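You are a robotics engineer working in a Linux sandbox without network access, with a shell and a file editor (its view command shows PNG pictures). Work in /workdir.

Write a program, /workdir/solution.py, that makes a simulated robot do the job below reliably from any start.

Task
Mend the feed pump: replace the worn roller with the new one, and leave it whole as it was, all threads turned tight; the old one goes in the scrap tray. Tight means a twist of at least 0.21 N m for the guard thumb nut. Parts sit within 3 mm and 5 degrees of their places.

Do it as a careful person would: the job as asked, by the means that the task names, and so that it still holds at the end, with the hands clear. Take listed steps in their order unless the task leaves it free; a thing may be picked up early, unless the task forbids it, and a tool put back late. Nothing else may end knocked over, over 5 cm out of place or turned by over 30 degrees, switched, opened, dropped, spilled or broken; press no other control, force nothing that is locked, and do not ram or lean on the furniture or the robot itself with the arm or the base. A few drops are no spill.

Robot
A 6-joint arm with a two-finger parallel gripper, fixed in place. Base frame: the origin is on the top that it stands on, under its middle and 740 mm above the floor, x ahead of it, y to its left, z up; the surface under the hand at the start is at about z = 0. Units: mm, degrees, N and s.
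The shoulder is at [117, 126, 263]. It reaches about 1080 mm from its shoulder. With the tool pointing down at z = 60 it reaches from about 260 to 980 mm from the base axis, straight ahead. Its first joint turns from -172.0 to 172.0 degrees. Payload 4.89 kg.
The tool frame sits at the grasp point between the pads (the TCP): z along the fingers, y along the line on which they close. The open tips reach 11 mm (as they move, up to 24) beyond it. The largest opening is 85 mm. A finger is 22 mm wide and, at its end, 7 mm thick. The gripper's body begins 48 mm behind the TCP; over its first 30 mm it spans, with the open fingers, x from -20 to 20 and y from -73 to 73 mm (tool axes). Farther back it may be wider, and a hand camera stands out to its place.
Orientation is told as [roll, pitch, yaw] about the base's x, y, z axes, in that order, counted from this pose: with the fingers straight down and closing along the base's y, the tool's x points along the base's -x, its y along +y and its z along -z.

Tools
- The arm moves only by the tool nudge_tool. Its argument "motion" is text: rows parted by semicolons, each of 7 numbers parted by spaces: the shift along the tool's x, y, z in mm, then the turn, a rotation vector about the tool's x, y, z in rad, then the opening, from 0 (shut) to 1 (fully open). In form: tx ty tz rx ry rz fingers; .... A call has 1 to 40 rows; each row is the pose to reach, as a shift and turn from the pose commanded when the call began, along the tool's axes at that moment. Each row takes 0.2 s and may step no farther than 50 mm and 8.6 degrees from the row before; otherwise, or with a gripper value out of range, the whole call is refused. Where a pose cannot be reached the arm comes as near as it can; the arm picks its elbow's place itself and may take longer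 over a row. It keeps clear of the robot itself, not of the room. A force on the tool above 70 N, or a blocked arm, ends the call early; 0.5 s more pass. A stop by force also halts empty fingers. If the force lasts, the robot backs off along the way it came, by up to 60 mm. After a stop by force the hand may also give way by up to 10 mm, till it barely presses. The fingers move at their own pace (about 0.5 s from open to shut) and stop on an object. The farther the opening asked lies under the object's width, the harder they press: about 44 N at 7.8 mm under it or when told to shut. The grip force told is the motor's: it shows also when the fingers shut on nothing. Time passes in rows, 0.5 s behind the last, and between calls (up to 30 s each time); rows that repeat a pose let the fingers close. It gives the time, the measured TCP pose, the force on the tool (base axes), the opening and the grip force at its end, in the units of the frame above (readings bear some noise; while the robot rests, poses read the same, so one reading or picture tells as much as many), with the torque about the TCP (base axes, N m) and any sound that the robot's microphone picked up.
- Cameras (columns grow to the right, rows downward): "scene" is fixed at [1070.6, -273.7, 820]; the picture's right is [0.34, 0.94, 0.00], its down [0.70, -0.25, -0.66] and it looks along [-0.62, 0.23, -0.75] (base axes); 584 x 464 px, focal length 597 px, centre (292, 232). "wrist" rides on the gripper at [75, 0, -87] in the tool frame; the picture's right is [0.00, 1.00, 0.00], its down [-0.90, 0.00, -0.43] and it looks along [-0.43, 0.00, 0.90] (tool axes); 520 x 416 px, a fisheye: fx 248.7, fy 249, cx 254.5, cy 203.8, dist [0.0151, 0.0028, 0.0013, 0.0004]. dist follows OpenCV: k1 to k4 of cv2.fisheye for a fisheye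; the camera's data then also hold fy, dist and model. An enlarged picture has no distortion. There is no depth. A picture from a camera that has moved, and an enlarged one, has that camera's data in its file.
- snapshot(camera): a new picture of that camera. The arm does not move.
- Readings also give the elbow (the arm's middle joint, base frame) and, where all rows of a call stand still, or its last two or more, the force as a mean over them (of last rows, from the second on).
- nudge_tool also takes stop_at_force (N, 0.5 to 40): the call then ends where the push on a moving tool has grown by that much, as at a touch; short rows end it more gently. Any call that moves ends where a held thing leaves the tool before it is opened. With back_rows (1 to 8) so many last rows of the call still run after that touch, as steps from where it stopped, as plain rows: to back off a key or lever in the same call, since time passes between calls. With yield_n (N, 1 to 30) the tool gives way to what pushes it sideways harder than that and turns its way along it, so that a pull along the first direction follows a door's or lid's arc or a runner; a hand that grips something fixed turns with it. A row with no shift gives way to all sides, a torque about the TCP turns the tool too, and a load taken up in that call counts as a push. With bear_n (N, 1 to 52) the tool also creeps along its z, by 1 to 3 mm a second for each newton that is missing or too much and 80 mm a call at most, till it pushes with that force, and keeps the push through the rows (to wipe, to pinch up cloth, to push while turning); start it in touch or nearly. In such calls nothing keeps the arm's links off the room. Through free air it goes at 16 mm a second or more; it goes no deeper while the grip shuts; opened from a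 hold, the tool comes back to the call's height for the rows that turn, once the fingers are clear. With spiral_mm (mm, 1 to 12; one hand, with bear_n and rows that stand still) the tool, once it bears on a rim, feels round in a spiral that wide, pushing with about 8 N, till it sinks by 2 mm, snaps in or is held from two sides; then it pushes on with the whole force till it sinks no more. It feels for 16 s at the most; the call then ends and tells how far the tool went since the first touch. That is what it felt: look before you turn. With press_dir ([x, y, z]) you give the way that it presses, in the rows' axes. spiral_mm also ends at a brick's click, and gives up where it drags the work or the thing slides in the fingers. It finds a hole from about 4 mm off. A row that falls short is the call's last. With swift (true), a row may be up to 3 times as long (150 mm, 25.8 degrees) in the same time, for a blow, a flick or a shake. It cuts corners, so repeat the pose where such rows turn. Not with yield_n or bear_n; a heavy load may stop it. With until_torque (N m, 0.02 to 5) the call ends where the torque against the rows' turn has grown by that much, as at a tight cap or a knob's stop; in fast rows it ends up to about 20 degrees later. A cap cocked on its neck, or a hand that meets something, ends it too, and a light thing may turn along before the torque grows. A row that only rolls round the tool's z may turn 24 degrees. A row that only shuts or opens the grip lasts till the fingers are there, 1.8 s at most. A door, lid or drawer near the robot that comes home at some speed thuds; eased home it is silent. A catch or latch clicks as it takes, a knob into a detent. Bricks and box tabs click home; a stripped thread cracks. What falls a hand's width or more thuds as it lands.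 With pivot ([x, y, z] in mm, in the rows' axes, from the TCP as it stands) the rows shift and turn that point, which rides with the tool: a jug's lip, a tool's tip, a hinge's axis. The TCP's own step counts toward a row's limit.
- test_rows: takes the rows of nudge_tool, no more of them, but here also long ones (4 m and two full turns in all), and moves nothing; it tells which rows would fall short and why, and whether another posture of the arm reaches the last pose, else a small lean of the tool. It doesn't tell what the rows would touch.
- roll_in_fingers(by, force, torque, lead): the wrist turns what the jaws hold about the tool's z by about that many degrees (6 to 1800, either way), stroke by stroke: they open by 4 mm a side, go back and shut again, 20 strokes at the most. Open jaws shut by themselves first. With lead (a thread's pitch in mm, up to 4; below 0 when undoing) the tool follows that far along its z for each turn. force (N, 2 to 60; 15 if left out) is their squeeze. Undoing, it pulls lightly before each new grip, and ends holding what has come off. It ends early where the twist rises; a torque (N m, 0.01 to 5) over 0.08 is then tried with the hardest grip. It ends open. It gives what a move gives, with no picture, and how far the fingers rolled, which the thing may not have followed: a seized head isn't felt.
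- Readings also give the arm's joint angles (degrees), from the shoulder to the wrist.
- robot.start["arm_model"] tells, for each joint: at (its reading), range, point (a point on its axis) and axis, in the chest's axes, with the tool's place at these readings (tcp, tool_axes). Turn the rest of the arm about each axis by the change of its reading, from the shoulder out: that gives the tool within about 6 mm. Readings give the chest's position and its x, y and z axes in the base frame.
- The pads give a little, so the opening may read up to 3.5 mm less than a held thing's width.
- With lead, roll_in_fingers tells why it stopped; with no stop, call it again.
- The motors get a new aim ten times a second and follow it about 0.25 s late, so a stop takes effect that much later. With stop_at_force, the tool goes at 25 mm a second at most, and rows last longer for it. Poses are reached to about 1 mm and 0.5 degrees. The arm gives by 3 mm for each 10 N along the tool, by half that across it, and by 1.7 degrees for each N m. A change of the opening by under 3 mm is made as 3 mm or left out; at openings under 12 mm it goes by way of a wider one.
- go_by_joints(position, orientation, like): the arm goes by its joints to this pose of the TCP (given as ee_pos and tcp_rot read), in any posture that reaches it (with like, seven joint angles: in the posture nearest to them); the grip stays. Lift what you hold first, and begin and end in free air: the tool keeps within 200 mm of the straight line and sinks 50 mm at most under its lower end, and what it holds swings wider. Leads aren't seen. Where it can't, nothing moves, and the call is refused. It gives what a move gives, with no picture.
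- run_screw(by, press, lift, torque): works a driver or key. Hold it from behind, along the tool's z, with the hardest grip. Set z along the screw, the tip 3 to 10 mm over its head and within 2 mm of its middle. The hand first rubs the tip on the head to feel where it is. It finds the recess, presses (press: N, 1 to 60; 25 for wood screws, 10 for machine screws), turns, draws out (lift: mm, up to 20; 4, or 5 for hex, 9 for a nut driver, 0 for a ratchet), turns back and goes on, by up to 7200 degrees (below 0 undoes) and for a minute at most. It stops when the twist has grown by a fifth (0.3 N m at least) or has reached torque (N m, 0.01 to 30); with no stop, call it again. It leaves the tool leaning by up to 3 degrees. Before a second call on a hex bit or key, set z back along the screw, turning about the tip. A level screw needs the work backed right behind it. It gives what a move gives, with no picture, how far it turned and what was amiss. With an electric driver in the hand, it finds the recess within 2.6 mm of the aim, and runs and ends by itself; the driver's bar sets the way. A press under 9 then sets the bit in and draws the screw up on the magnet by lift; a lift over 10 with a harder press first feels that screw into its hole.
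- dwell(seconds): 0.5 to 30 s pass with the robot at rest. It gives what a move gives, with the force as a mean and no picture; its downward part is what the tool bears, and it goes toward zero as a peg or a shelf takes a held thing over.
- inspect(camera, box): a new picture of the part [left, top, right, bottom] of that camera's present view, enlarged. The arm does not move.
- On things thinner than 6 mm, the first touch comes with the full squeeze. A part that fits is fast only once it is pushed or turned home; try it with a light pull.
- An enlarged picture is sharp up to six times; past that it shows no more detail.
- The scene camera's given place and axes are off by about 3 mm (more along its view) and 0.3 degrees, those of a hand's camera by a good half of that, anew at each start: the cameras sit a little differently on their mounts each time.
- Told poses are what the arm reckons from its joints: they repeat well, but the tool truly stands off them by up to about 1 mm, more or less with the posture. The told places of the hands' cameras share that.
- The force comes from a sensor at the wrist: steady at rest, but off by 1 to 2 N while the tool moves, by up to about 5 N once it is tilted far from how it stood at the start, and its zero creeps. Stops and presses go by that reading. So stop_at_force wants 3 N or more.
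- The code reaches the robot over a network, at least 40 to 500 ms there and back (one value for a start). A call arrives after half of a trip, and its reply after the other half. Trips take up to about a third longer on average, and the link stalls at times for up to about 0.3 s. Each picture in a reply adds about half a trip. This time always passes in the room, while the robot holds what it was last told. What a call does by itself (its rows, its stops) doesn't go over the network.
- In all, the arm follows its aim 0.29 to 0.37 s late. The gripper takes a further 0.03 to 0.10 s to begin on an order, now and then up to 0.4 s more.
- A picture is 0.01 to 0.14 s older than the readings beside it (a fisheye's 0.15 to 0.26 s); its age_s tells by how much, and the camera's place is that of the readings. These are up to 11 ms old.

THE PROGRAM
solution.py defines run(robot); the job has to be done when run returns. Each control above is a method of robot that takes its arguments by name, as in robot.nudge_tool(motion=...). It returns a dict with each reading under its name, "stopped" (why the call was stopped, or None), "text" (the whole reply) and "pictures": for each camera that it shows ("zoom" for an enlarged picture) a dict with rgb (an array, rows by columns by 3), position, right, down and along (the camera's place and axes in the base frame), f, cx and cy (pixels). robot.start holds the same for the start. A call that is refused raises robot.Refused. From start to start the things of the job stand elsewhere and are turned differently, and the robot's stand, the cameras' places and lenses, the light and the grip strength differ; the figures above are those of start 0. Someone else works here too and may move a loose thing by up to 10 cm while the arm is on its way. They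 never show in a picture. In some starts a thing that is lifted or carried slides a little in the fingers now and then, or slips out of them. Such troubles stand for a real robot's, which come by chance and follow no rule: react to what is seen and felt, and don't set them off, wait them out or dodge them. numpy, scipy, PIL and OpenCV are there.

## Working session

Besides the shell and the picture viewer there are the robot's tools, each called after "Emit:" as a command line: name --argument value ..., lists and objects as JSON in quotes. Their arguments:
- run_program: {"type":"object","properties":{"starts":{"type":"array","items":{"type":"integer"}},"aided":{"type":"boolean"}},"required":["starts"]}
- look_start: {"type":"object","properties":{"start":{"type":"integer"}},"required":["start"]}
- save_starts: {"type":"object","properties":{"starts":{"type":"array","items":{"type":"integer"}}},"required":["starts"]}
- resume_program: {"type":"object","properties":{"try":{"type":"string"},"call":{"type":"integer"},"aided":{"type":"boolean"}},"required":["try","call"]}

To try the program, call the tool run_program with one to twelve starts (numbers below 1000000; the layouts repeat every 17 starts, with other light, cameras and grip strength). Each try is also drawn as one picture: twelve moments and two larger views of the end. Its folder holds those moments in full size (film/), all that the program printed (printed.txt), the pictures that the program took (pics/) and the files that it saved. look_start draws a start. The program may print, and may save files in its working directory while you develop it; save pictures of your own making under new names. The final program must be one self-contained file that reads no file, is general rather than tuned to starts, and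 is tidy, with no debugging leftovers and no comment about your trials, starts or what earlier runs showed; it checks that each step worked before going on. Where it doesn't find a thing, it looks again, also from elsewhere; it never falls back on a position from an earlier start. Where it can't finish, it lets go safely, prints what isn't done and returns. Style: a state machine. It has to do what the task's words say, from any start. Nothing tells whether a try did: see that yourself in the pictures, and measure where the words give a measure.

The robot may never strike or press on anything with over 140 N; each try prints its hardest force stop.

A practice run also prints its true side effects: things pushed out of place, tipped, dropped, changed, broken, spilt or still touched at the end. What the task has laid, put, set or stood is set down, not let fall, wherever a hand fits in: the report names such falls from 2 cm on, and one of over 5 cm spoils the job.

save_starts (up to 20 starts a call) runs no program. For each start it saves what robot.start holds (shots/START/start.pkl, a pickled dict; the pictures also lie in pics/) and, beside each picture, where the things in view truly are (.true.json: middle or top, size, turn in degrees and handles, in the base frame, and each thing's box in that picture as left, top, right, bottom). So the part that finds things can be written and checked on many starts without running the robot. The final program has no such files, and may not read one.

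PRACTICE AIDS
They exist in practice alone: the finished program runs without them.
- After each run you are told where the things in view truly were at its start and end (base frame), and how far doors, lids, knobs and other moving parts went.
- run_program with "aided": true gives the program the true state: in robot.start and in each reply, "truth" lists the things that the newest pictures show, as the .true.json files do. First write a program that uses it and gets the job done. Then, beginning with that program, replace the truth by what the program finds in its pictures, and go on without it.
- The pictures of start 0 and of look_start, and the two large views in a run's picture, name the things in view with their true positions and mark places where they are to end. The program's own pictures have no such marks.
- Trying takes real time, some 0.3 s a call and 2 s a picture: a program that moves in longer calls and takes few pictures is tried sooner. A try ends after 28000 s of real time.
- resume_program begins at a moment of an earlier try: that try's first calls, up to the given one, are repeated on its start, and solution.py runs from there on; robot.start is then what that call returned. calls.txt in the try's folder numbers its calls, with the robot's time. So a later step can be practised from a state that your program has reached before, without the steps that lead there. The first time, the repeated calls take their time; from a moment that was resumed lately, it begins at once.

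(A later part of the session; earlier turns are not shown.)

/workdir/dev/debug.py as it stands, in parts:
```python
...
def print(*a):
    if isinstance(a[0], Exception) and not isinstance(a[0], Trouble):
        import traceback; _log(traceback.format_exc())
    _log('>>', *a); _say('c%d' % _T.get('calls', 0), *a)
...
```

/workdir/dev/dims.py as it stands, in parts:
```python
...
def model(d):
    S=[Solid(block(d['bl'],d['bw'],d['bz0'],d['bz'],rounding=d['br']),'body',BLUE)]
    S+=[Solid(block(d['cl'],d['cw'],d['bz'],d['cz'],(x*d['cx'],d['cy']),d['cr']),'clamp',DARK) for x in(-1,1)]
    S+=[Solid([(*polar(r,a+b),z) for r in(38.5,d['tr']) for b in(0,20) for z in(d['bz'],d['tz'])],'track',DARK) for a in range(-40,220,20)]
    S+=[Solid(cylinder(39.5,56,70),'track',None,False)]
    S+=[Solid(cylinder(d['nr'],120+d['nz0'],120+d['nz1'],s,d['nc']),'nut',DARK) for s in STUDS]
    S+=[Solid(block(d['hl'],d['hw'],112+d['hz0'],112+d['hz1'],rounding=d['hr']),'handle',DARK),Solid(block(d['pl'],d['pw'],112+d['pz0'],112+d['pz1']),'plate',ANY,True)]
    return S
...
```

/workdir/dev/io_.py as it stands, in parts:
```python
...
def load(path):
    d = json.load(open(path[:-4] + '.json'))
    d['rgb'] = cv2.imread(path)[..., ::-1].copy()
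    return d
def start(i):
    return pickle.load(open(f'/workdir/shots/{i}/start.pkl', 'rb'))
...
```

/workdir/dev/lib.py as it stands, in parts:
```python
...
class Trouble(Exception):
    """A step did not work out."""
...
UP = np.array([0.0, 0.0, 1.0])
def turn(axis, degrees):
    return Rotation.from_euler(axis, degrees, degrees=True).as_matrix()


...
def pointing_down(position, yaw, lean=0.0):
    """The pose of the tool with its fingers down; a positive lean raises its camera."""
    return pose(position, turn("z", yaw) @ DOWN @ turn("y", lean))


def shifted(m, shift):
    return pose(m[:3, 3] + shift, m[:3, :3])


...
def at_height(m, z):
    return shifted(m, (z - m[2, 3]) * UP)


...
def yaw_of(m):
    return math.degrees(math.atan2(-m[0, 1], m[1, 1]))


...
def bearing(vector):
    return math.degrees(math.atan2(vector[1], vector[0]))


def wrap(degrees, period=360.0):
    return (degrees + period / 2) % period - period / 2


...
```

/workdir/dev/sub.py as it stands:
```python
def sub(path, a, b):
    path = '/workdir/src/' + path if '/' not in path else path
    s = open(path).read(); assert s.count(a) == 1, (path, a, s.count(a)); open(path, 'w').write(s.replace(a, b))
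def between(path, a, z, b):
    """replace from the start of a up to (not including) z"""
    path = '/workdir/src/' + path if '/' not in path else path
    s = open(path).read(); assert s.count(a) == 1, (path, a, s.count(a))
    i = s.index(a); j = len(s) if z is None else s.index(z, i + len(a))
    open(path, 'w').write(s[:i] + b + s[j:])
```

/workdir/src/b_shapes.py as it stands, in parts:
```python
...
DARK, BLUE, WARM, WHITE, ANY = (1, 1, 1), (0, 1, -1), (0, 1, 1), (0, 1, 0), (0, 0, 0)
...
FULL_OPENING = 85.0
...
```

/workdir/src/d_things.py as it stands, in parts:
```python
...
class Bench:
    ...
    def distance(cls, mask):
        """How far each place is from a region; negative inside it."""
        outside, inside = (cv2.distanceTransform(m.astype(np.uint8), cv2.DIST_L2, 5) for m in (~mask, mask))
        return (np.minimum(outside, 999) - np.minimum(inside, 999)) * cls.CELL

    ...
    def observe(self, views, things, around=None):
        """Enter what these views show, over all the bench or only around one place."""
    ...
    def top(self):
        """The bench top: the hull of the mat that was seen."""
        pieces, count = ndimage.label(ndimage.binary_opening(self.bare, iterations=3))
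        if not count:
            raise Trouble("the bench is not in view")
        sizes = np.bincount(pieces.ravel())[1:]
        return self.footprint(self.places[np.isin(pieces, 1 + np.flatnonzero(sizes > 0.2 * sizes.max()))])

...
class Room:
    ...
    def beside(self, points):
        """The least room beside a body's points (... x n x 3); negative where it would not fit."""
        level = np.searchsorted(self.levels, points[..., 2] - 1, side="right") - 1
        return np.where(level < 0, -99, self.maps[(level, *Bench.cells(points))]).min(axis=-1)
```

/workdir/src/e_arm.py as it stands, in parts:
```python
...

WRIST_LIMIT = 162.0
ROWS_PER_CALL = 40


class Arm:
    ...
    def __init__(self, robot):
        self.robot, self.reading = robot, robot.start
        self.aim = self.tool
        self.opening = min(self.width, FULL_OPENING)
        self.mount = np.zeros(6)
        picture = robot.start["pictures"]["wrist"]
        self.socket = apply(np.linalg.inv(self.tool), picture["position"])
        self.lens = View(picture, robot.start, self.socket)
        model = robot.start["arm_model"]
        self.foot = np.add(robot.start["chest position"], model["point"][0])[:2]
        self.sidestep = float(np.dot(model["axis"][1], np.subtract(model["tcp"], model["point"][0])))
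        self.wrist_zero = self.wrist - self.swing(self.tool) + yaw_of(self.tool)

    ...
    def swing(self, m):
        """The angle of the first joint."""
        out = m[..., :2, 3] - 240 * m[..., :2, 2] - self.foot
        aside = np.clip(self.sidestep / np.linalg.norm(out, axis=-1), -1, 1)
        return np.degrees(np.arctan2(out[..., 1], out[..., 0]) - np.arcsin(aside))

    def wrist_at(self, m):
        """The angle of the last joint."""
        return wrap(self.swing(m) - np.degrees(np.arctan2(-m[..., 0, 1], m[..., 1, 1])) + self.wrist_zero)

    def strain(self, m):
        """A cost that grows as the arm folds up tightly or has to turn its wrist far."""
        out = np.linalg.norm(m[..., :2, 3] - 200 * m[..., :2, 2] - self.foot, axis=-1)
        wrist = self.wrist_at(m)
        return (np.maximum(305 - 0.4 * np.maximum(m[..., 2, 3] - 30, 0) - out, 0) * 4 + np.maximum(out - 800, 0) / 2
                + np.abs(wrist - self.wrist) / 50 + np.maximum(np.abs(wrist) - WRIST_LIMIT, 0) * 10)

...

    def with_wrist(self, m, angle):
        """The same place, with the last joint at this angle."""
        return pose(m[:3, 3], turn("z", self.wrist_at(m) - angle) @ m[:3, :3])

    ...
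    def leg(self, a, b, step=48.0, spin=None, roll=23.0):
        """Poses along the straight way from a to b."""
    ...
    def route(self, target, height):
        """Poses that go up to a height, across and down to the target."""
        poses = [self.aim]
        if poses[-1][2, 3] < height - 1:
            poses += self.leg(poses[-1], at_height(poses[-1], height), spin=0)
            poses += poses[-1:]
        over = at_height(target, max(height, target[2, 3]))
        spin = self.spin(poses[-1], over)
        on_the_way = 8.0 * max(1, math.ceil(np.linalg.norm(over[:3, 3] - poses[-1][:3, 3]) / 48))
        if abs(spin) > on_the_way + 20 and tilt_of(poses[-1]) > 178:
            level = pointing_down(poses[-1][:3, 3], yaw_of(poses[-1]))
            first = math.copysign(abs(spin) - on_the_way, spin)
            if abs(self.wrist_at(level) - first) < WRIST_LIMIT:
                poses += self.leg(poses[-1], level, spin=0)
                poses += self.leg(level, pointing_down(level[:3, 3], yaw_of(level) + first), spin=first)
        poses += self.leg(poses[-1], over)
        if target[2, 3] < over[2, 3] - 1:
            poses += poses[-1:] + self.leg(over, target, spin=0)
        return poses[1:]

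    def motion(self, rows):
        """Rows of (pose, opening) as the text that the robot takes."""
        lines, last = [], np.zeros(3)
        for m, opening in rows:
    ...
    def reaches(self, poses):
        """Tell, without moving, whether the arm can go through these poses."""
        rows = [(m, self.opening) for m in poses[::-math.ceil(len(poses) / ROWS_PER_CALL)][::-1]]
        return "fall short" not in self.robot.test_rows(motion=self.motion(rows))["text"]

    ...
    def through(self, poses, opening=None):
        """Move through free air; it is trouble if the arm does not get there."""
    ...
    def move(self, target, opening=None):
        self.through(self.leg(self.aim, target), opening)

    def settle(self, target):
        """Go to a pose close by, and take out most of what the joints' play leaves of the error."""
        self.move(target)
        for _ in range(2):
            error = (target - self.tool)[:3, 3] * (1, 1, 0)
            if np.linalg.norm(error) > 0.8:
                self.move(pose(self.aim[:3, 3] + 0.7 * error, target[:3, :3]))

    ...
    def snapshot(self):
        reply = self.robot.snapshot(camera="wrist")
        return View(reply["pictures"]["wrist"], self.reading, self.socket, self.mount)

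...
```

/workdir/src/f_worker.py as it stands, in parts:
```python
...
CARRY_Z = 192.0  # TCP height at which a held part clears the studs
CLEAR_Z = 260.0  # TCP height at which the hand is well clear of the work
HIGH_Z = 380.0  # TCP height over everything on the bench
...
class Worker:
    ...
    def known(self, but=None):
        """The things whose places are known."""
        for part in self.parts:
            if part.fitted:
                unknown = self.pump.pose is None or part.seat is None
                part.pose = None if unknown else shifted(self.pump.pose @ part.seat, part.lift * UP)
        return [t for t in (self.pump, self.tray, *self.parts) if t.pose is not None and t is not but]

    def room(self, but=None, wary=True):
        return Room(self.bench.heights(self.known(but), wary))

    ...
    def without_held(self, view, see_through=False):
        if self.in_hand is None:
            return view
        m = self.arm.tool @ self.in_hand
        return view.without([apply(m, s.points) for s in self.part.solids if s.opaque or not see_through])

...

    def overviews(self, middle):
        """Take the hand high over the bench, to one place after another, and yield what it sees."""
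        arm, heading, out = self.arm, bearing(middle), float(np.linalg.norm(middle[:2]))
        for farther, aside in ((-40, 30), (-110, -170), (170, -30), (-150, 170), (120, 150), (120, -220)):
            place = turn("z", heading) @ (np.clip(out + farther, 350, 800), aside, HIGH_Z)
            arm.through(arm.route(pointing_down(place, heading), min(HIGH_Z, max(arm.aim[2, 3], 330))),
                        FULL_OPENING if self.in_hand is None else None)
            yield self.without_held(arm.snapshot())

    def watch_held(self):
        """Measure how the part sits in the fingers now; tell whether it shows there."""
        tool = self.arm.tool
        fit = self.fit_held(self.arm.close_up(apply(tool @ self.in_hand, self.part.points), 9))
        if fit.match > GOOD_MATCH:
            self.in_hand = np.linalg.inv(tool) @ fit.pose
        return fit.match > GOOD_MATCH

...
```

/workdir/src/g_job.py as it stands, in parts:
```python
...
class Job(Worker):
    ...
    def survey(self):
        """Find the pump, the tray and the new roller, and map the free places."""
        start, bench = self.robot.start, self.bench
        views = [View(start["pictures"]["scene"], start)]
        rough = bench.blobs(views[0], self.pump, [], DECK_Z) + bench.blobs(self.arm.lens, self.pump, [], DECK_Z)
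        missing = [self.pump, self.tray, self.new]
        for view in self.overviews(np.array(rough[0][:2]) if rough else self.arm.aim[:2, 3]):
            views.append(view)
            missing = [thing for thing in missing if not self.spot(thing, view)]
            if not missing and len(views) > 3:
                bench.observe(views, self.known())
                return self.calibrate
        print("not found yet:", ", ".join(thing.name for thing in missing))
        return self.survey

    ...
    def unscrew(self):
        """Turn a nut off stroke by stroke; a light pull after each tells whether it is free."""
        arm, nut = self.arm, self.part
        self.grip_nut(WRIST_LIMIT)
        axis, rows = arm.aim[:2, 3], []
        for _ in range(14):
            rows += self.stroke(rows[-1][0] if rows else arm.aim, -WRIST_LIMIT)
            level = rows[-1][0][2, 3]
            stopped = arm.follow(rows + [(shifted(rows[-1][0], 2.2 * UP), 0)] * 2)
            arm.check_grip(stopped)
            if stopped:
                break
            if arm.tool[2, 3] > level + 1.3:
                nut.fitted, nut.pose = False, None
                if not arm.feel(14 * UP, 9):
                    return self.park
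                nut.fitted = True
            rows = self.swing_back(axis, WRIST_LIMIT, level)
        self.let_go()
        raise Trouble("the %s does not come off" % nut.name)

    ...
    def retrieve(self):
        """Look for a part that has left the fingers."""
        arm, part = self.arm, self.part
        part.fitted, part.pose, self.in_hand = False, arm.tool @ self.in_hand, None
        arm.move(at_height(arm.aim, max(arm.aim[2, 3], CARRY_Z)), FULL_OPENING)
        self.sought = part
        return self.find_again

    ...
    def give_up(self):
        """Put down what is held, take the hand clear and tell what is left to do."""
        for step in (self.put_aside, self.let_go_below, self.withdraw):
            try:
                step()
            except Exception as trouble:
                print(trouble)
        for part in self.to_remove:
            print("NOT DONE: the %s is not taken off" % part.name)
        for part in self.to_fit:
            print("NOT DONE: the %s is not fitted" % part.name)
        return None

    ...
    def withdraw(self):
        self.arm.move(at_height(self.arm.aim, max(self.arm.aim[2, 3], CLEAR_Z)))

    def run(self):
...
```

```bash
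cd /workdir; cat src/b_shapes.py src/d_things.py; cat dev/walls.py
```

```text
# ---------------------------------------------------------------- shapes

# How brightness, greenness and blueness change on leaving a solid's outline (0: either way).
DARK, BLUE, WARM, WHITE, ANY = (1, 1, 1), (0, 1, -1), (0, 1, 1), (0, 1, 0), (0, 0, 0)


class Solid:
    """A convex piece of a thing. Pieces of one group have no edge between them."""

    def __init__(self, points, group, shade=None, opaque=True):
        hull = ConvexHull(points)
        self.points = np.asarray(points, float)[hull.vertices]
        self.planes = np.unique(hull.equations.round(5), axis=0)
        self.group, self.shade, self.opaque = group, shade, opaque

    def near(self, points, margin):
        """Tell which of these points lie in the solid or within a margin of it."""
        return (points @ self.planes[:, :3].T + self.planes[:, 3]).max(axis=-1) < margin

    def blocks(self, eye, points):
        """Tell which lines of sight, from the eye to these points, pass through the solid."""
        start = self.planes[:, :3] @ eye + self.planes[:, 3]
        rate = (points - eye) @ self.planes[:, :3].T
        crossing = -start / np.where(np.abs(rate) < 1e-9, 1e-9, rate)
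        enter = np.where(rate < 0, crossing, 0).max(axis=1)
        leave = np.where(rate >= 0, crossing, 1).min(axis=1)
        return enter < np.minimum(leave, 0.997)


def cylinder(radius, bottom, top, at=(0, 0), chamfer=0.0):
    angles = np.linspace(0, 2 * np.pi, 36, endpoint=False)
    rings = [(radius, bottom), (radius, top - chamfer), (radius - chamfer, top)]
    return np.array([(at[0] + r * np.cos(a), at[1] + r * np.sin(a), z) for r, z in rings for a in angles])


def block(length, width, bottom, top, at=(0, 0), rounding=0.0):
    half = np.array([length, width, top - bottom]) / 2
    ball = [np.array([math.cos(a) * math.cos(b), math.sin(a) * math.cos(b), math.sin(b)])
            for a in np.linspace(0, np.pi / 2, 4) for b in np.linspace(0, np.pi / 2, 4)]
    corner = half - rounding + rounding * np.array(ball)
    signs = [(x, y, z) for x in (-1, 1) for y in (-1, 1) for z in (-1, 1)]
    return np.vstack([corner * s for s in signs]) + (at[0], at[1], (top + bottom) / 2)


def mark(radius, z, at=(0, 0)):
    """A circle on a flat face, such as the mouth of a bore."""
    return Solid(cylinder(radius, z - 0.02, z + 0.02, at), "mark %g" % z, ANY, opaque=False)


def polar(radius, degrees):
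    return radius * math.cos(math.radians(degrees)), radius * math.sin(math.radians(degrees))


def placed(solids, m, seen=True):
    """The same solids at a pose; unless seen, they only hide what lies behind them."""
    return [Solid(apply(m, s.points), s.group, s.shade if seen else None, s.opaque) for s in solids]


PIN_ANGLES = (90, 210, 330)
PINS = [polar(21, a) for a in PIN_ANGLES]
STUDS = [(-66.0, 0.0), (66.0, 0.0)]
DECK_Z, ROLLER_Z, SPIDER_Z, PIN_TOP, GUARD_Z, NUT_Z, STUD_TOP = 56.0, 60.0, 86.0, 94.0, 112.0, 120.0, 137.0

DRIVE = (
    [Solid(block(190, 140, 3, DECK_Z, rounding=5), "body", BLUE)]
    + [Solid(block(16, 14, DECK_Z, 71.3, (x, -59), 2), "clamp", DARK) for x in (-22, 22)]
    + [Solid([(*polar(r, a + b), z) for r in (38.5, 49) for b in (0, 20) for z in (DECK_Z, 72)], "track", DARK)
       for a in range(-40, 220, 20)]
    + [Solid(cylinder(39.5, DECK_Z, 70), "track", opaque=False)]
    + [Solid(cylinder(7, DECK_Z, GUARD_Z, s), "post", ANY) for s in STUDS]
    + [Solid(cylinder(4, GUARD_Z, STUD_TOP, s, 1), "post", ANY) for s in STUDS]
    + [Solid(cylinder(3, ROLLER_Z, PIN_TOP, p, 1), "pin") for p in PINS]
)
NUT = [Solid(cylinder(15, 4.8, 16), "nut", DARK), Solid(cylinder(9, 0, 4.8), "nut", DARK),
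       mark(4.7, 16), mark(4.7, 0), mark(8.9, -0.1)]
GUARD = [Solid(block(39.8, 13.8, 8, 24.9, rounding=2.8), "handle", DARK),
         Solid(block(164, 58, 0, 8), "plate", ANY, opaque=False)]
SPIDER = (
    [Solid(cylinder(9, 0, 21.6, chamfer=1.2), "spider", WARM)]
    + [Solid(cylinder(7.75, 0, 7.1, p), "spider", WARM) for p in PINS]
    + [Solid(block(12, 7.8, 0, 7, (9, 0)) @ turn("z", a).T, "spider", WARM) for a in PIN_ANGLES]
    + [mark(4.3, z, p) for p in PINS for z in (0, 7.1)]
)
NEW_ROLLER = [Solid(cylinder(10, 0, 26), "roller", WHITE), mark(4.3, 26), mark(4.3, 0)]
WORN_ROLLER = [Solid(cylinder(10, 0, 26), "worn", WARM), mark(4.3, 26), mark(4.3, 0)]
TRAY = [Solid([(x + math.copysign(55, x), y + math.copysign(40, y), z)
               for radius, z in ((6, 0), (10, 3.8), (10, 28.5), (8.5, 30.2))
               for x, y in (polar(radius, a) for a in range(5, 360, 10))], "tray", WARM)]

TRAY_Z = 4.0
TRAY_FLOOR = block(118, 88, 0, TRAY_Z)

FULL_OPENING = 85.0


def tip_reach(opening):
    """How far the finger tips stand beyond the TCP."""
    return math.sqrt(56.8 ** 2 - (opening / 2 - 5.4) ** 2) - 32.3


def hand_pieces(opening):
    """The corners of the hand's convex pieces, in the tool frame."""
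    inner, tip = opening / 2, tip_reach(opening)
    pieces = [block(44, 80, -100, -46)]
    for side in (-1, 1):
        pad = block(22, 7.5, tip - 38, tip, (0, inner + 3.75))
        back = np.vstack([block(15, 8, tip - 38, tip - 1, (0, inner + 4)),
                          block(15, 16, tip - 38, tip - 16, (0, inner + 8))])
        knuckle = np.vstack([block(38, 22, tip - 52, tip - 36, (0, inner + 12)),
                             block(38, 26, -85, -70, (0, 17))])
        link = np.vstack([block(30, 26, tip - 50, tip - 34, (0, inner + 20)),
                          block(30, 30, -75, -45, (0, inner / 2 + 44))])
        pieces += [p * (1, side, 1) for p in (pad, back, knuckle, link)]
    return pieces


def hand_rim(opening):
    """Points around the underside of the hand and its camera, in the tool frame."""
    inner, tip = opening / 2, tip_reach(opening)
    points = [(x, side * y, z) for side in (-1, 1) for half, y, z in (
        (11, inner, tip), (11, inner + 8, tip), (11, inner + 8, tip - 18), (8, inner + 16, tip - 16),
        (19, inner + 8, tip - 36), (19, inner + 19, tip - 36), (19, inner + 30, tip - 36),
        (20, max(inner + 32, 60), -40), (20, 73, -55)) for x in (-half, 0, half)]
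    points += [(x, y, -46) for x in (-22, 22) for y in (-30, -10, 10, 30)]
    points += [(x, y, -74) for x in (55, 85, 112) for y in (-25, 0, 25)]
    points += [(*polar(radius, a), z) for radius, z in ((45, -75), (55, -120)) for a in range(0, 360, 30)]
    return np.array(points, float)


# ---------------------------------------------------------------- the things

LEANS = (-34.0, 62.0)  # how far the tool can lean near the bench: camera down, camera up


class Thing:
    """Something on the bench: its shape, how to spot it, and where it was last seen."""

    def __init__(self, name, solids, colour, area, period, floor=None):
        self.name, self.solids, self.colour, self.area = name, solids, colour, area
        self.period = period  # it looks the same when turned this far; 0 for round things
        self.floor = floor  # the corners of its hollow
        self.pose = None
        self.points = np.vstack([s.points for s in solids])
        self.points = self.points[ConvexHull(self.points).vertices]
        self.radius = float(np.hypot(self.points[:, 0], self.points[:, 1]).max())
        self.height = float(self.points[:, 2].max())

    def move_to(self, m):
        """Take this pose or, of those that look the same, the one that is turned least from the last."""
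        if self.pose is not None and self.period:
            turned = yaw_of(self.pose) - yaw_of(m)
            m = m @ flat(0, 0, 0, turned - wrap(turned, self.period))
        self.pose = m

    def shows_turns(self, m):
        """Tell whether it looks different when it is turned about the vertical."""
        return bool(self.period) or 10 < tilt_of(m) < 170

    def tint(self, colours):
        """The pixels that could show it; glare makes dark things look light."""
        return colours["dark"] | colours["white"] if self.colour in ("dark", "white") else colours[self.colour]

    def pieces(self, m=None):
        return [apply(self.pose if m is None else m, s.points) for s in self.solids]

    def lowest(self, m):
        return float(apply(m, self.points)[:, 2].min())


class Part(Thing):
    """A thing that is taken off the pump or put on it."""

    def __init__(self, name, solids, colour, area, period, *, width, grip, yaws, depth, travel, rights, lies,
                 seat=None):
        super().__init__(name, solids, colour, area, period)
        self.width = width  # between the fingers
        self.grip = grip  # the heights between which the fingers can take it
        self.yaws = yaws  # of the tool on it
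        self.grip_height = self.height - depth + tip_reach(width)  # of the TCP over its foot, in a plain hold
        self.travel = travel  # how far the pins or studs reach over its foot
        self.rights = rights  # the tilt from which it falls back on its foot
        self.lies = lies  # the other tilts at which it comes to rest
        self.middle = np.array([0, 0, sum(grip) / 2])
        self.seat = seat  # its pose in the pump's frame
        self.fitted = True
        self.lift = 0.0  # how high it sits over its seat
        self.first_hold = None  # how it was held when it was taken off
        self.opening = width + 14

    def attitudes(self, place):
        """For each way that it can lie or lean: its poses, turned all round, at a place (x, y, level)."""
        for tilt, side in sorted({*product((0, *self.lies), [0]), *product((30, 90), (0, self.period / 2))}):
            m = pose(rotation=turn("x", tilt) @ turn("z", side))
            m = shifted(m, (0, -apply(m, self.middle)[1], -self.lowest(m)))
            yield [flat(*place, yaw) @ m for yaw in range(0, 360 if tilt % 180 else self.period or 1, 15)]

    def plain_holds(self, yaws=None):
        """Tool poses, in the part's frame, from straight above."""
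        return np.array([pointing_down((0, 0, self.grip_height), yaw) for yaw in yaws or self.yaws])

    def leaning_holds(self):
        """Tool poses, in the part's frame, that lean about the line on which the fingers close, and their worth.

        A hold is worth more, the more of the part the pads cover and the more upright it can be set down.
        """
        tip, rim = tip_reach(self.width), hand_rim(self.width)
        shifts = np.array([pose((aside, 0, deep - tip)) for aside in range(-9, 10) for deep in range(-1, 10)])
        finger = np.mgrid[-11:11:5j, self.width / 2 + 2:self.width / 2 + 14:3j, tip - 30:tip:6j].reshape(3, -1).T
        axis, found = np.outer(np.linspace(*self.grip, 12), UP), []
        for lean in range(-180, 180, 4):
            holds = pointing_down(self.middle, self.yaws[0], lean) @ shifts
            x, _, z = apply(np.linalg.inv(holds), axis).T
            covered = np.clip(np.minimum(11 - np.abs(x), tip - z), 0, 5).mean(axis=0)
            worth = 6 * covered - np.abs(self.rests(holds)[0])
            usable = (covered > 0.8) & np.isfinite(worth)
            if self.period:
                usable &= ~np.any([s.near(apply(holds, finger), 0.7) for s in self.solids], axis=(0, 2))
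            for yaw in self.yaws if usable.any() else ():
                turned = flat(0, 0, 0, yaw - self.yaws[0]) @ holds
                tools = self.pose @ turned
                if LEANS[0] <= lean_of(tools[0]) <= LEANS[1] and abs(tools[0, 2, 1]) < 0.7:
                    clear = apply(tools, rim)[..., 2].min(axis=1) > self.lowest(self.pose) + 1.2
                    if (usable & clear).any():
                        k = np.where(usable & clear, worth, -np.inf).argmax()
                        found.append((turned[k], worth[k] - 30 * abs(tools[0, 2, 1])))
        return np.array([hold for hold, _ in found]).reshape(-1, 4, 4), np.array([worth for _, worth in found])

    def rests(self, holds, slack=0.0):
        """How to set the part down from each of these holds, as near upright as can be.

        Gives its tilts (infinite where there is no way) and the tool's poses with the part at the origin.
        """
        best, places, rim = np.full(len(holds), np.inf), holds.copy(), hand_rim(self.width)
        tilts = [*range(-self.rights, self.rights + 1, 5), *self.lies, *(-tilt for tilt in self.lies)]
        for tilt in sorted(tilts, key=abs, reverse=True):
            tilted = pose(rotation=turn("y", tilt) @ turn("z", -yaw_of(holds[0])))
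            tools = shifted(tilted, -self.lowest(tilted) * UP) @ holds
            if LEANS[0] - slack <= lean_of(tools[0]) <= LEANS[1] + slack:
                lack = 1.5 - apply(tools, rim)[..., 2].min(axis=1)
                tools[:, 2, 3] += np.maximum(lack, 0)
                best[lack <= slack], places[lack <= slack] = tilt, tools[lack <= slack]
        return best, places

    def underside(self, m):
        """Points along the rim of its footprint and across it, just over the bench."""
        points = apply(m, self.points)[:, :2]
        rim = points[ConvexHull(points).vertices]
        rim = np.vstack([rim, rim[:1]])
        way = np.concatenate([[0], np.cumsum(np.linalg.norm(np.diff(rim, axis=0), axis=1))])
        marks = np.linspace(0, way[-1], max(12, int(way[-1] / 12)), endpoint=False)
        rim = np.column_stack([np.interp(marks, way, rim[:, 0]), np.interp(marks, way, rim[:, 1]), 0 * marks + 2])
        return np.vstack([rim, (rim[::3] + rim.mean(axis=0)) / 2])


def make_parts():
    any_way = tuple(range(0, 360, 15))
    nuts = [Part("thumb nut %d" % (k + 1), NUT, "dark", (300, 1500), 0, width=29, grip=(5, 16), yaws=any_way,
                 depth=13, travel=STUD_TOP - NUT_Z, rights=20, lies=(90, 180), seat=flat(*stud, NUT_Z))
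            for k, stud in enumerate(STUDS)]
    guard = Part("guard", GUARD, "dark", (250, 1500), 180, width=14, grip=(8, 25), yaws=(0, 180),
                 depth=14, travel=STUD_TOP - GUARD_Z, rights=40, lies=(), seat=flat(0, 0, GUARD_Z))
    spider = Part("spider", SPIDER, "red", (450, 2200), 120, width=18, grip=(7, 22), yaws=(-90, 30, 150),
                  depth=11.5, travel=PIN_TOP - SPIDER_Z, rights=45, lies=(124, 155, 180), seat=flat(0, 0, SPIDER_Z))
    worn, new = (Part(name, solids, colour, (120, 1100), 0, width=20, grip=(0, 26), yaws=any_way,
                      depth=12, travel=PIN_TOP - ROLLER_Z, rights=10, lies=(90,))
                 for name, solids, colour in (("worn roller", WORN_ROLLER, "brown"),
                                              ("new roller", NEW_ROLLER, "white")))
    new.fitted = False
    return nuts, guard, spider, worn, new


# ---------------------------------------------------------------- the bench

class Bench:
    """A map of the bench from above: where the mat is bare, and how high things stand."""

    CELL = 3.0
    CORNER = np.array([-150.0, -1050.0])
    SHAPE = (700, 420)
    TALL = 275.0

    def __init__(self):
        rows, columns = np.indices(self.SHAPE)
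        self.places = self.CORNER + self.CELL * np.stack([columns, rows], axis=2)
        self.bare = np.zeros(self.SHAPE, bool)
        self.taken = np.zeros(self.SHAPE, bool)
        self.certain = np.zeros(self.SHAPE, bool)  # taken as seen from all sides, so not by glare

    @classmethod
    def cells(cls, points):
        cells = np.rint((np.asarray(points)[..., :2] - cls.CORNER) / cls.CELL).astype(int)
        return np.clip(cells[..., 1], 0, cls.SHAPE[0] - 1), np.clip(cells[..., 0], 0, cls.SHAPE[1] - 1)

    @classmethod
    def distance(cls, mask):
        """How far each place is from a region; negative inside it."""
        outside, inside = (cv2.distanceTransform(m.astype(np.uint8), cv2.DIST_L2, 5) for m in (~mask, mask))
        return (np.minimum(outside, 999) - np.minimum(inside, 999)) * cls.CELL

    def pixels(self, view, z):
        return view.project(np.dstack([self.places, np.full(self.SHAPE, z)]))

    def footprint(self, points):
        corners = cv2.convexHull(np.column_stack(self.cells(points)[::-1]).astype(np.int32))
        return cv2.fillConvexPoly(np.zeros(self.SHAPE, np.uint8), corners, 1).astype(bool)

    @staticmethod
    def covered(view, things):
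        pieces = [piece for thing in things for piece in thing.pieces()]
        return grown(view.cover(pieces), 2 if view.on_hand else 5)

    def observe(self, views, things, around=None):
        """Enter what these views show, over all the bench or only around one place."""
        bare, other = np.zeros(self.SHAPE, bool), np.zeros(self.SHAPE, bool)
        for view in views:
            mat, pixels = view.colours()["mat"], self.pixels(view, 0)
            bare |= view.read(mat, pixels)
            other |= view.read(view.clear & ~mat & ~self.covered(view, things), pixels)
        if around is None:
            self.bare, self.taken, self.certain = bare, other & ~bare, other & ~bare
        else:
            seen = (bare | other) & (np.linalg.norm(self.places - around[:2], axis=2) < 110)
            self.bare[seen], self.taken[seen] = bare[seen], ~bare[seen]

    def top(self):
        """The bench top: the hull of the mat that was seen."""
        pieces, count = ndimage.label(ndimage.binary_opening(self.bare, iterations=3))
        if not count:
            raise Trouble("the bench is not in view")
        sizes = np.bincount(pieces.ravel())[1:]
        return self.footprint(self.places[np.isin(pieces, 1 + np.flatnonzero(sizes > 0.2 * sizes.max()))])

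    def blobs(self, view, thing, known, z):
        """Places (x, y, yaw) that show a patch of a thing's colour and size, with mat around it."""
        colours, pixels = view.colours(), self.pixels(view, z)
        hidden = self.covered(view, known) | ~view.clear
        patch = view.read(colours[thing.colour] & ~hidden, pixels)
        mat, hidden = view.read(colours["mat"], pixels), view.read(hidden, pixels, outside=True)
        shades = view.read(view.channels, pixels)
        labels, _ = ndimage.label(ndimage.binary_closing(patch, iterations=1 + int(thing.radius > 100)))
        found = []
        for k, box in enumerate(ndimage.find_objects(labels), 1):
            box = tuple(slice(max(s.start - 8, 0), s.stop + 8) for s in box)
            blob = labels[box] == k
            if not thing.area[0] <= blob.sum() * self.CELL ** 2 <= thing.area[1]:
                continue
            filled = ndimage.binary_fill_holes(blob)
            ring = grown(filled, 7) & ~grown(filled, 2) & ~hidden[box]
            share = mat[box][ring].sum() / (ring.sum() + 1)
            if ring.any() and (share > 0.35 or thing.name == "guard"):
                inside, outside = np.median(shades[box][blob], axis=0), np.median(shades[box][ring], axis=0)
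                contrast = np.linalg.norm(inside - outside) / (inside[0] + outside[0] + 25)
                (x, y), _, yaw = cv2.minAreaRect(self.places[box][blob].astype(np.float32))
                found.append(((share + 0.3) * contrast * ring.sum() / (grown(filled, 7) & ~grown(filled, 2)).sum(),
                              (x, y, yaw)))
        return [place for _, place in sorted(found, reverse=True)]

    def heights(self, things, wary=True):
        """How high things stand on the bench. What is unknown counts as tall if big, else as low, if wary."""
        strange = ndimage.binary_opening(self.taken & ndimage.binary_erosion(self.top(), iterations=4))
        labels, _ = ndimage.label(strange)
        big = np.isin(labels, labels[self.distance(strange & self.certain) < -22])
        heights = np.where(big, self.TALL, 30.0 * wary) * strange
        heights[np.linalg.norm(self.places, axis=2) < 180] = 100
        for thing in things:
            for piece in thing.pieces():
                heights = np.maximum(heights, self.footprint(piece) * piece[:, 2].max())
            if thing.floor is not None:
                heights[self.footprint(apply(thing.pose, thing.floor))] = thing.floor[:, 2].max()
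        return heights


class Room:
    """How far each place is from anything that stands higher than some level."""

    def __init__(self, heights):
        self.heights = np.rint(heights)
        self.levels = np.unique(self.heights)
        self.maps = np.array([Bench.distance(self.heights > z) for z in self.levels])

    def beside(self, points):
        """The least room beside a body's points (... x n x 3); negative where it would not fit."""
        level = np.searchsorted(self.levels, points[..., 2] - 1, side="right") - 1
        return np.where(level < 0, -99, self.maps[(level, *Bench.cells(points))]).min(axis=-1)


import sys,re; sys.path.insert(0,'/workdir/dev')
from io_ import *
RUNS={0:'016_start34',1:'016_start35',2:'014_start2',3:'015_start20',4:'014_start4',5:'017_start39',6:'014_start6',7:'014_start7',8:'014_start8',9:'015_start26',10:'015_start27',11:'014_start11',12:'015_start29',13:'015_start30',14:'015_start31',15:'015_start32',16:'015_start33'}
def job_of(lay):
    R=Run('/workdir/runs/'+RUNS[lay]); c=[c for c,(n,z) in sorted(R.dbg['saves'].items()) if n=='calibrate'][0]
    return R,thaw(R,c,lay)
if __name__=='__main__':
    ims=[]
    for lay in RUNS:
        R,job=job_of(lay); b=job.bench
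        im=np.zeros(b.SHAPE+(3,),np.uint8); top=b.top()
        im[b.taken]=(90,90,90); im[top]=(0,60,120); im[b.bare]=(0,160,0)
        r,c=b.cells(job.arm.foot); cv2.circle(im,(int(c),int(r)),70,(255,255,0),1); cv2.circle(im,(int(c),int(r)),3,(255,0,0),-1)
        im=np.ascontiguousarray(im[::-1][130:660]); cv2.putText(im,str(lay),(5,30),0,1,(255,255,255),2); ims.append(im)
    grid(ims,6,scale=0.55)
```

```bash
cd /workdir; cat dev/sub.py; ls runs | tail -30; sort runs/*_start117/printed.txt | uniq -c | sort -rn | head; python3 - <<'E'
import pickle,glob
f=sorted(glob.glob('/workdir/shots/*/start.pkl'))[0]
s=pickle.load(open(f,'rb')); print(s['arm_model'], s['chest position'])
E
```

```text
def sub(path, a, b):
    path = '/workdir/src/' + path if '/' not in path else path
    s = open(path).read(); assert s.count(a) == 1, (path, a, s.count(a)); open(path, 'w').write(s.replace(a, b))
def between(path, a, z, b):
    """replace from the start of a up to (not including) z"""
    path = '/workdir/src/' + path if '/' not in path else path
    s = open(path).read(); assert s.count(a) == 1, (path, a, s.count(a))
    i = s.index(a); j = len(s) if z is None else s.index(z, i + len(a))
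    open(path, 'w').write(s[:i] + b + s[j:])
015_start33
016_start34
016_start35
016_start36
016_start37
017_start34
017_start37
017_start38
017_start39
018_start101
018_start102
018_start103
018_start104
019_start105
019_start106
019_start107
019_start108
019_start109
019_start110
019_start111
019_start112
020_start40
021_start113
021_start114
021_start115
021_start116
021_start117
021_start333333
021_start50021
021_start876543
     14 the thumb nut 2 is not where it was
      6 the arm did not get there (stopped in row 12: the arm was blocked (upper arm on something outside); the commanded pose is now the measured one)
      6 the arm did not get there (stopped in row 11: the arm was blocked (upper arm on something outside); the commanded pose is now the measured one)
      1 the thumb nut 1 is tight: 0.48 N m
      1 the arm did not get there (stopped in row 18: the arm was blocked (upper arm on something outside); the commanded pose is now the measured one)
      1 the arm did not get there (stopped in row 15: the arm was blocked (upper arm on something outside); the commanded pose is now the measured one)
      1 NOT DONE: the thumb nut 2 is not fitted
{'at': [-24.27, -11.71, 0.0, 111.76, 100.19, 89.97, -24.14], 'range': [[-170.0, 170.0], [-95.0, 112.0], [0.0, 0.0], [2.0, 164.0], [-66.0, 273.0], [-170.0, 170.0], [-175.0, 175.0]], 'point': [[60.0, 0.0, 0.0], [116.7, 125.8, 0.0], [116.7, 125.8, 0.0], [-15.7, 41.8, 416.2], [336.1, -116.8, 347.8], [388.3, -1.1, 347.8], [479.7, -42.2, 248.0]], 'axis': [[0.0, 0.0, 1.0], [0.4111, 0.9116, 0.0], [0.0, 0.0, 0.0], [0.4111, 0.9116, 0.0], [-0.4111, -0.9116, 0.0], [-0.9116, 0.4111, -0.0025], [0.0025, -0.0005, -1.0]], 'slides': [False, False, False, False, False, False, False], 'tcp': [480.1, -42.3, 106.0], 'tool_axes': [[-1.0, 0.0024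, -0.0025], [0.0024, 1.0, -0.0005], [0.0025, -0.0005, -1.0]]} [-0.0, 0.2, 262.9]
```

```bash
cd /workdir/dev; cat > /tmp/p1.py <<'E'
from sub import *
sub('b_shapes.py','"worn", WARM)','"worn", ANY)')
sub('e_arm.py','''WRIST_LIMIT = 162.0
''','''WRIST_LIMIT = 162.0
UPPER_ARM, FOREARM = 425.0, 392.0
''')
sub('e_arm.py','''        self.foot = np.add(robot.start["chest position"], model["point"][0])[:2]
''','''        self.shoulder = np.add(robot.start["chest position"], model["point"][0])
        self.foot = self.shoulder[:2]
        self.elbow_room = 130.0  # how far the elbow may go behind the first joint, where a wall can stand
''')
between('e_arm.py','    def strain(self, m):','    def with_wrist(','''    def wrist_joints(self, m):
        """The middles of the wrist's housings, from the tool to the forearm, and the way that the arm points."""
        angle = np.radians(self.swing(m))
        across = np.stack([-np.sin(angle), np.cos(angle), 0 * angle], axis=-1)
        link = np.cross(across, m[..., :3, 2])
        second = m[..., :3, 3] - 242 * m[..., :3, 2]
        first = second + 100 * link / np.linalg.norm(link, axis=-1, keepdims=True)
        return np.stack([second, first, first - 127 * across], axis=-2), np.cross(across, UP)

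    def wrist_room(self, room, m):
        """The room beside the housings of the wrist's joints."""
        return room.beside(self.wrist_joints(m)[0] - 55 * UP) - 50

    def unfolding(self, m):
        """The shift away from the base that it takes to keep the elbow from going too far back."""
        joints, ahead = self.wrist_joints(m)
        wrist = joints[..., 1, :] - self.shoulder
        under_elbow = math.sqrt(UPPER_ARM ** 2 - self.elbow_room ** 2) - wrist[..., 2]
        least = np.sqrt(np.maximum(FOREARM ** 2 - under_elbow ** 2, 0)) - self.elbow_room
        return ahead * np.maximum(least - (wrist * ahead).sum(axis=-1), 0)[..., None]

    def strain(self, m):
        """A cost that grows as the arm folds up tightly or has to turn its wrist far."""
        out = np.linalg.norm(m[..., :2, 3] - 200 * m[..., :2, 2] - self.foot, axis=-1)
        wrist = self.wrist_at(m)
        return (np.maximum(305 - 0.4 * np.maximum(m[..., 2, 3] - 30, 0) - out, 0) * 4 + np.maximum(out - 800, 0) / 2
                + np.linalg.norm(self.unfolding(m), axis=-1) * 2
                + np.abs(wrist - self.wrist) / 50 + np.maximum(np.abs(wrist) - WRIST_LIMIT, 0) * 10)

''')
sub('e_arm.py','''        """Poses that go up to a height, across and down to the target."""
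''','''        """Poses that go up to a height, across and down to the target, as near the base as the elbow allows."""
''')
sub('e_arm.py','''            poses += poses[-1:] + self.leg(over, target, spin=0)
        return poses[1:]
''','''            poses += poses[-1:] + self.leg(over, target, spin=0)
        way = [self.aim]
        for m in poses[1:]:
            way += self.leg(way[-1], shifted(m, self.unfolding(m)), 49, wrap(yaw_of(m) - yaw_of(way[-1])))
        return way[1:]
''')
sub('e_arm.py','''        if stopped:
            raise Trouble("the arm did not get there (%s)" % stopped)
''','''        if stopped and "upper arm" in stopped:
            self.elbow_room = max(self.elbow_room - 50, 30)
        if stopped:
            raise Trouble("the arm did not get there (%s)" % stopped)
''')
sub('e_arm.py','''    def settle(self, target):
''','''    def rise(self, height, opening=None):
        self.through(self.route(at_height(self.aim, max(self.aim[2, 3], height)), height), opening)

    def settle(self, target):
''')
between('f_worker.py','    def overviews(self, middle):','    def watch_held(','''    def overviews(self, middle):
        """Take the hand high over the bench, to one place after another, and yield what it sees."""
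        arm, heading, out = self.arm, bearing(middle), float(np.linalg.norm(middle[:2]))
        for farther, aside in ((-40, 30), (-110, -170), (170, -30), (-150, 170), (120, 150), (120, -220)):
            place = self.bench.well_inside(turn("z", heading) @ (np.clip(out + farther, 350, 800), aside, 0))
            way = arm.route(pointing_down((*place, HIGH_Z), heading), min(HIGH_Z, max(arm.aim[2, 3], 330)))
            if arm.reaches(way):
                arm.through(way, FULL_OPENING if self.in_hand is None else None)
                yield self.without_held(arm.snapshot())

''')
sub('d_things.py','''    def blobs(self, view, thing, known, z):
''','''    def well_inside(self, place):
        """The nearest place (x, y) that keeps the hand away from the bench's edges, where a wall can stand."""
        if not self.bare.any():
            return place[:2]
        from_edge = self.distance(~self.top())
        places = self.places[from_edge >= min(from_edge.max(), 130)]
        return places[np.linalg.norm(places - place[:2], axis=1).argmin()]

    def blobs(self, view, thing, known, z):
''')
sub('g_job.py','''            if not missing and len(views) > 3:
                bench.observe(views, self.known())
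                return self.calibrate
''','''            if len(views) > 3:
                bench.observe(views, self.known())
                if not missing:
                    return self.calibrate
''')
sub('g_job.py','''        arm.move(at_height(arm.aim, max(arm.aim[2, 3], CARRY_Z)), FULL_OPENING)
''','''        arm.rise(CARRY_Z, FULL_OPENING)
''')
sub('g_job.py','''        self.arm.move(at_height(self.arm.aim, max(self.arm.aim[2, 3], CLEAR_Z)))
''','''        self.arm.rise(CLEAR_Z)
''')
sub('g_job.py','''            print("NOT DONE: the %s is not taken off" % part.name)
''','''            print("NOT DONE: the %s is not %s" % (part.name, "in the tray" if part is self.worn else "taken off"))
''')
E
PYTHONPATH=. python3 /tmp/p1.py && ./build.sh && python3 lint.py; cat io_.py | head -80; cat debug.py
```

```text
import json, glob, pickle, numpy as np, cv2
def load(path):
    d = json.load(open(path[:-4] + '.json'))
    d['rgb'] = cv2.imread(path)[..., ::-1].copy()
    return d
def start(i):
    return pickle.load(open(f'/workdir/shots/{i}/start.pkl', 'rb'))
def truth(i):
    return json.load(open(f'/workdir/shots/{i}/pics/000_scene.true.json'))['things'] + json.load(open(f'/workdir/shots/{i}/pics/000_wrist.true.json'))['things']
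def grid(ims, cols, path='/tmp/m.png', scale=1):
    ims = [cv2.cvtColor(i, cv2.COLOR_GRAY2RGB) if i.ndim == 2 else i for i in ims]
    if scale != 1: ims = [cv2.resize(i, None, fx=scale, fy=scale, interpolation=cv2.INTER_AREA if scale < 1 else cv2.INTER_LINEAR) for i in ims]
    h = max(i.shape[0] for i in ims); w = max(i.shape[1] for i in ims)
    W = np.zeros((h * ((len(ims) + cols - 1) // cols), w * cols, 3), np.uint8)
    for k, i in enumerate(ims):
        W[h*(k//cols):h*(k//cols)+i.shape[0], w*(k%cols):w*(k%cols)+i.shape[1]] = i
    cv2.imwrite(path, W[..., ::-1])
import lib as L
from scipy.spatial.transform import Rotation as Rot
def reading_of(p, opening):
    """tool pose from the wrist camera's told pose"""
    A = np.array([p['right'], p['down'], p['along']]).T
    s, c = 0.4305, 0.9026
    B = np.array([[0, 1, 0], [-c, 0, -s], [-s, 0, c]]).T
    R = A @ B.T
    t = np.array(p['position']) - R @ [75, 0, -87]
    return {'ee_pos': t, 'tcp_rot': Rot.from_matrix(R @ L.DOWN).as_euler('xyz', degrees=True), 'gripper_width': opening}
def view(path, opening=85, mount=np.zeros(6)):
    p = load(path)
    hand = p['position'][2] < 600
    return L.View(p, reading_of(p, opening), np.array([75,0,-87.]) if hand else None, mount)
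def draw(v, solids, m, scale=1, reach=3):
    im = v.rgb.astype(np.uint8).copy()
    im[~v.clear] = im[~v.clear] * 0.7 + np.array([50, 0, 50])
    im = cv2.resize(im, None, fx=scale, fy=scale, interpolation=cv2.INTER_CUBIC)
    if solids is None: return im
    o = L.Outline(v, solids, m)
    if len(o.points):
        off, st = o.nearest_edges(reach)
        for p, d, s in zip(o.pixels, off, st):
            col = (0, 255, 0) if abs(d) < 0.7 and s > 0.025 else (255, 255, 0) if abs(d) < 1.2 and s > .025 else (255, 0, 0)
            q = np.rint((p + .5) * scale - .5).astype(int)
            cv2.circle(im, tuple(q.tolist()), 1 if scale > 1 else 0, col, -1)
    return im
import os
class Run:
    """views of a debug run"""
    def __init__(s, d):
        s.d = d; s.dbg = pickle.load(open(d + '/dbg.pkl', 'rb')); s.meta = s.dbg['views']
        s.files = []
        for f in sorted(glob.glob(d + '/pics/*.png')):
            if f.endswith('scene.png') and '000_' in f: continue
            j = json.load(open(f[:-4] + '.json'))
            s.files.append((f, j))
        s.file = {}
        used = set()
        for n in sorted(s.meta):
            p = s.meta[n][0]
            for f, j in s.files:
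                if f not in used and np.allclose(j['position'], p['position'], atol=1e-3) and abs(j['f'] - p['f']) < 1e-2 and abs(j['cx'] - p['cx']) < 1e-2 and np.allclose(j['along'], p['along'], atol=1e-4):
                    s.file[n] = f; used.add(f); break
    def view(s, n, mount=None):
        p, reading, on_hand, m, truth, state, in_hand = s.meta[n]
        p = dict(p); p['rgb'] = cv2.imread(s.file[n])[..., ::-1].copy()
        if on_hand is True: on_hand = np.array([75, 0, -86.2])
        if on_hand is False: on_hand, m = None, np.zeros(6)
        v = L.View(p, reading, on_hand, m if mount is None else mount)
        v.truth, v.state, v.in_hand, v.n, v.reading = truth, state, in_hand, n, reading
        return v
class Fake:
    class Refused(Exception): pass
    def __init__(s, start): s.start = start
    def test_rows(s, motion): return {'text': 'every row is in reach'}
def thaw(R, call, layout):
    name, z = R.dbg['saves'][call]
    job = L.Job(Fake(start(layout)))
    by = {t.name: t for t in [job.pump, job.tray, *job.parts]}
    for n, d in z['things'].items():
        for k, v in d.items(): setattr(by[n], k, v)
    job.to_remove = [by[n] for n in z['remove']]; job.to_fit = [by[n] for n in z['fit']]


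# ======== dev instrumentation
import time as _time, os as _os, pickle as _pickle, sys as _sys
_N = [0]
_LOG = open('log.txt', 'w')
_say = print
def _log(*a):
    _say(*a, file=_LOG, flush=True)
def print(*a):
    if isinstance(a[0], Exception) and not isinstance(a[0], Trouble):
        import traceback; _log(traceback.format_exc())
    _log('>>', *a); _say('c%d' % _T.get('calls', 0), *a)
np.set_printoptions(suppress=True)
_T = {}
_plain_run = run
def _draw(v, solids, m, name):
    im = v.rgb.astype(np.uint8).copy()
    im[~v.clear] = im[~v.clear] * 0.8 + np.array([30, 0, 30])
    o = Outline(v, solids, m)
    if len(o.points):
        off, st = o.nearest_edges(3)
        for p, d, s in zip(o.pixels, off, st):
            cv2.circle(im, tuple(np.rint(p).astype(int).tolist()), 1, (0, 255, 0) if abs(d) < 1.2 and s > .025 else (255, 0, 0), -1)
    cv2.imwrite(name, im[..., ::-1], [cv2.IMWRITE_JPEG_QUALITY, 80])
_fit_init = Fit.__init__
def _fit(self, views, solids, m, *a, **k):
    _fit_init(self, views, solids, m, *a, **k)
    _N[0] += 1
    _log('      fit#%d %s pic%d match %.2f seen %.2f p %s yaw %.1f tilt %.1f moved %s' % (_N[0], solids[0].group, getattr(views[0], 'n', -1), self.match, self.seen, self.pose[:3, 3].round(1), yaw_of(self.pose), tilt_of(self.pose), (self.pose - m)[:3, 3].round(1)), ('mount %s %s' % (self.mount[:3].round(2), np.degrees(self.mount[3:]).round(2))) if k.get('mount') is not None else '')
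    if _T.get('draw', True) and self.match > 0.3:
        _draw(views[0], solids, self.pose, 'fit_%03d.jpg' % _N[0])
Fit.__init__ = _fit
_view_init = View.__init__
def _view(self, picture, reading, on_hand=None, mount=np.zeros(6)):
    _view_init(self, picture, reading, on_hand, mount)
    self.n = _T.get('calls', 0)
    _T.setdefault('views', {})[self.n] = ({k: v for k, v in picture.items() if k != 'rgb'}, {k: reading[k] for k in ('ee_pos', 'tcp_rot', 'gripper_width')}, on_hand, mount, _T.get('truth'), _T.get('state'), None if _T.get('job') is None else _T['job'].in_hand)
View.__init__ = _view
class _Spy:
    def __init__(s, robot):
        s._r = robot; s.start = robot.start; s.Refused = robot.Refused
    def __getattr__(s, name):
        f = getattr(s._r, name)
        def call(**k):
            r = f(**k)
            _T['calls'] = _T.get('calls', 0) + 1
            if r.get('truth'): _T['truth'] = r['truth']
            if name not in ('snapshot', 'inspect', 'test_rows'):
                extra = [l for l in r['text'].split('\n') if l.split(':')[0] not in ('clock', 'ee_pos', 'tcp_rot', 'contact_force', 'ft_torque', 'gripper_width', 'grip_force', 'joint angles', 'elbow', 'chest position', 'chest axes', 'mean force', "joints allow a turn about the tool's z of")]
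                _log('    c%d t%.0f n%d %s p%s r%s F%s Tz %.2f w%.1f j6 %.0f %s' % (_T['calls'], r['clock'], k.get('motion', '').count(';') + 1, {a: b for a, b in k.items() if a != 'motion'} or '', r['ee_pos'], r['tcp_rot'], r['contact_force'], r['ft_torque'][2], r['gripper_width'], r['joint angles'][-1], ' | '.join(extra).replace("the commanded pose now lies on the row's line, as far along as the tool got", 'LINE').replace('the force on the tool changed by as much as was asked', 'FORCE')))
            elif r.get('truth'):
                now = sorted((t['name'][-9:], t['centre'], t['yaw'], t['tilt']) for t in r['truth'] if 'centre' in t)
                seen = _T.setdefault('seen', set())
                new = [t for t in now if str(t) not in seen]
                seen.update(str(t) for t in now)
                if new: _log('      truth', ' '.join('%s%s/%d/%d' % (n, [int(v) for v in c], y, t) for n, c, y, t in new))
            return r
        return call
def _trace(name):
    f = getattr(Job, name)
    def g(self, *a, **k):
        _T['state'] = (name, self.part and self.part.name); _T['job'] = self
        _log('STATE', name, self.part and self.part.name, 'c%d' % _T.get('calls', 0), 'cpu %.0f' % _time.process_time())
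        if not a:
            keep = self.robot, self.arm.robot, self.arm.lens
            self.robot = self.arm.robot = self.arm.lens = None
            _T.setdefault('saves', {}).setdefault(_T.get('calls', 0), (name, _freeze(self)))
            self.robot, self.arm.robot, self.arm.lens = keep
        return f(self, *a, **k)
    g.__name__ = name
    setattr(Job, name, g)
def _freeze(job):
    things = {t.name: {k: v for k, v in vars(t).items() if k in ('pose', 'seat', 'fitted', 'first_hold', 'lift')} for t in [job.pump, job.tray, *job.parts]}
    import copy
    return copy.deepcopy(dict(things=things, remove=[p.name for p in job.to_remove], fit=[p.name for p in job.to_fit], part=job.part and job.part.name, in_hand=job.in_hand, aim=job.arm.aim, opening=job.arm.opening, mount=job.arm.mount, bare=np.packbits(job.bench.bare), taken=np.packbits(job.bench.taken), certain=np.packbits(job.bench.certain), extra={k: v for k, v in vars(job).items() if k in ('axis', 'gripped')}))
for _n in ('survey', 'calibrate', 'unscrew', 'tell_worn', 'lift_off', 'park', 'scrap', 'fetch', 'slip_on', 'screw_on', 'finish', 'retrieve', 'tighten', 'check_seat', 'stand_up', 'inspect_work', 'regrip', 'find_again', 'give_up', 'locate', 'push_free', 'check_all'):
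    if hasattr(Job, _n): _trace(_n)
MOST_VISITS = 5
def run(robot):
    try:
        _plain_run(_Spy(robot))
    except Exception:
        import traceback; _log(traceback.format_exc()); raise
    finally:
        _pickle.dump({k: _T.get(k) for k in ('views', 'saves')}, open('dbg.pkl', 'wb'))
```

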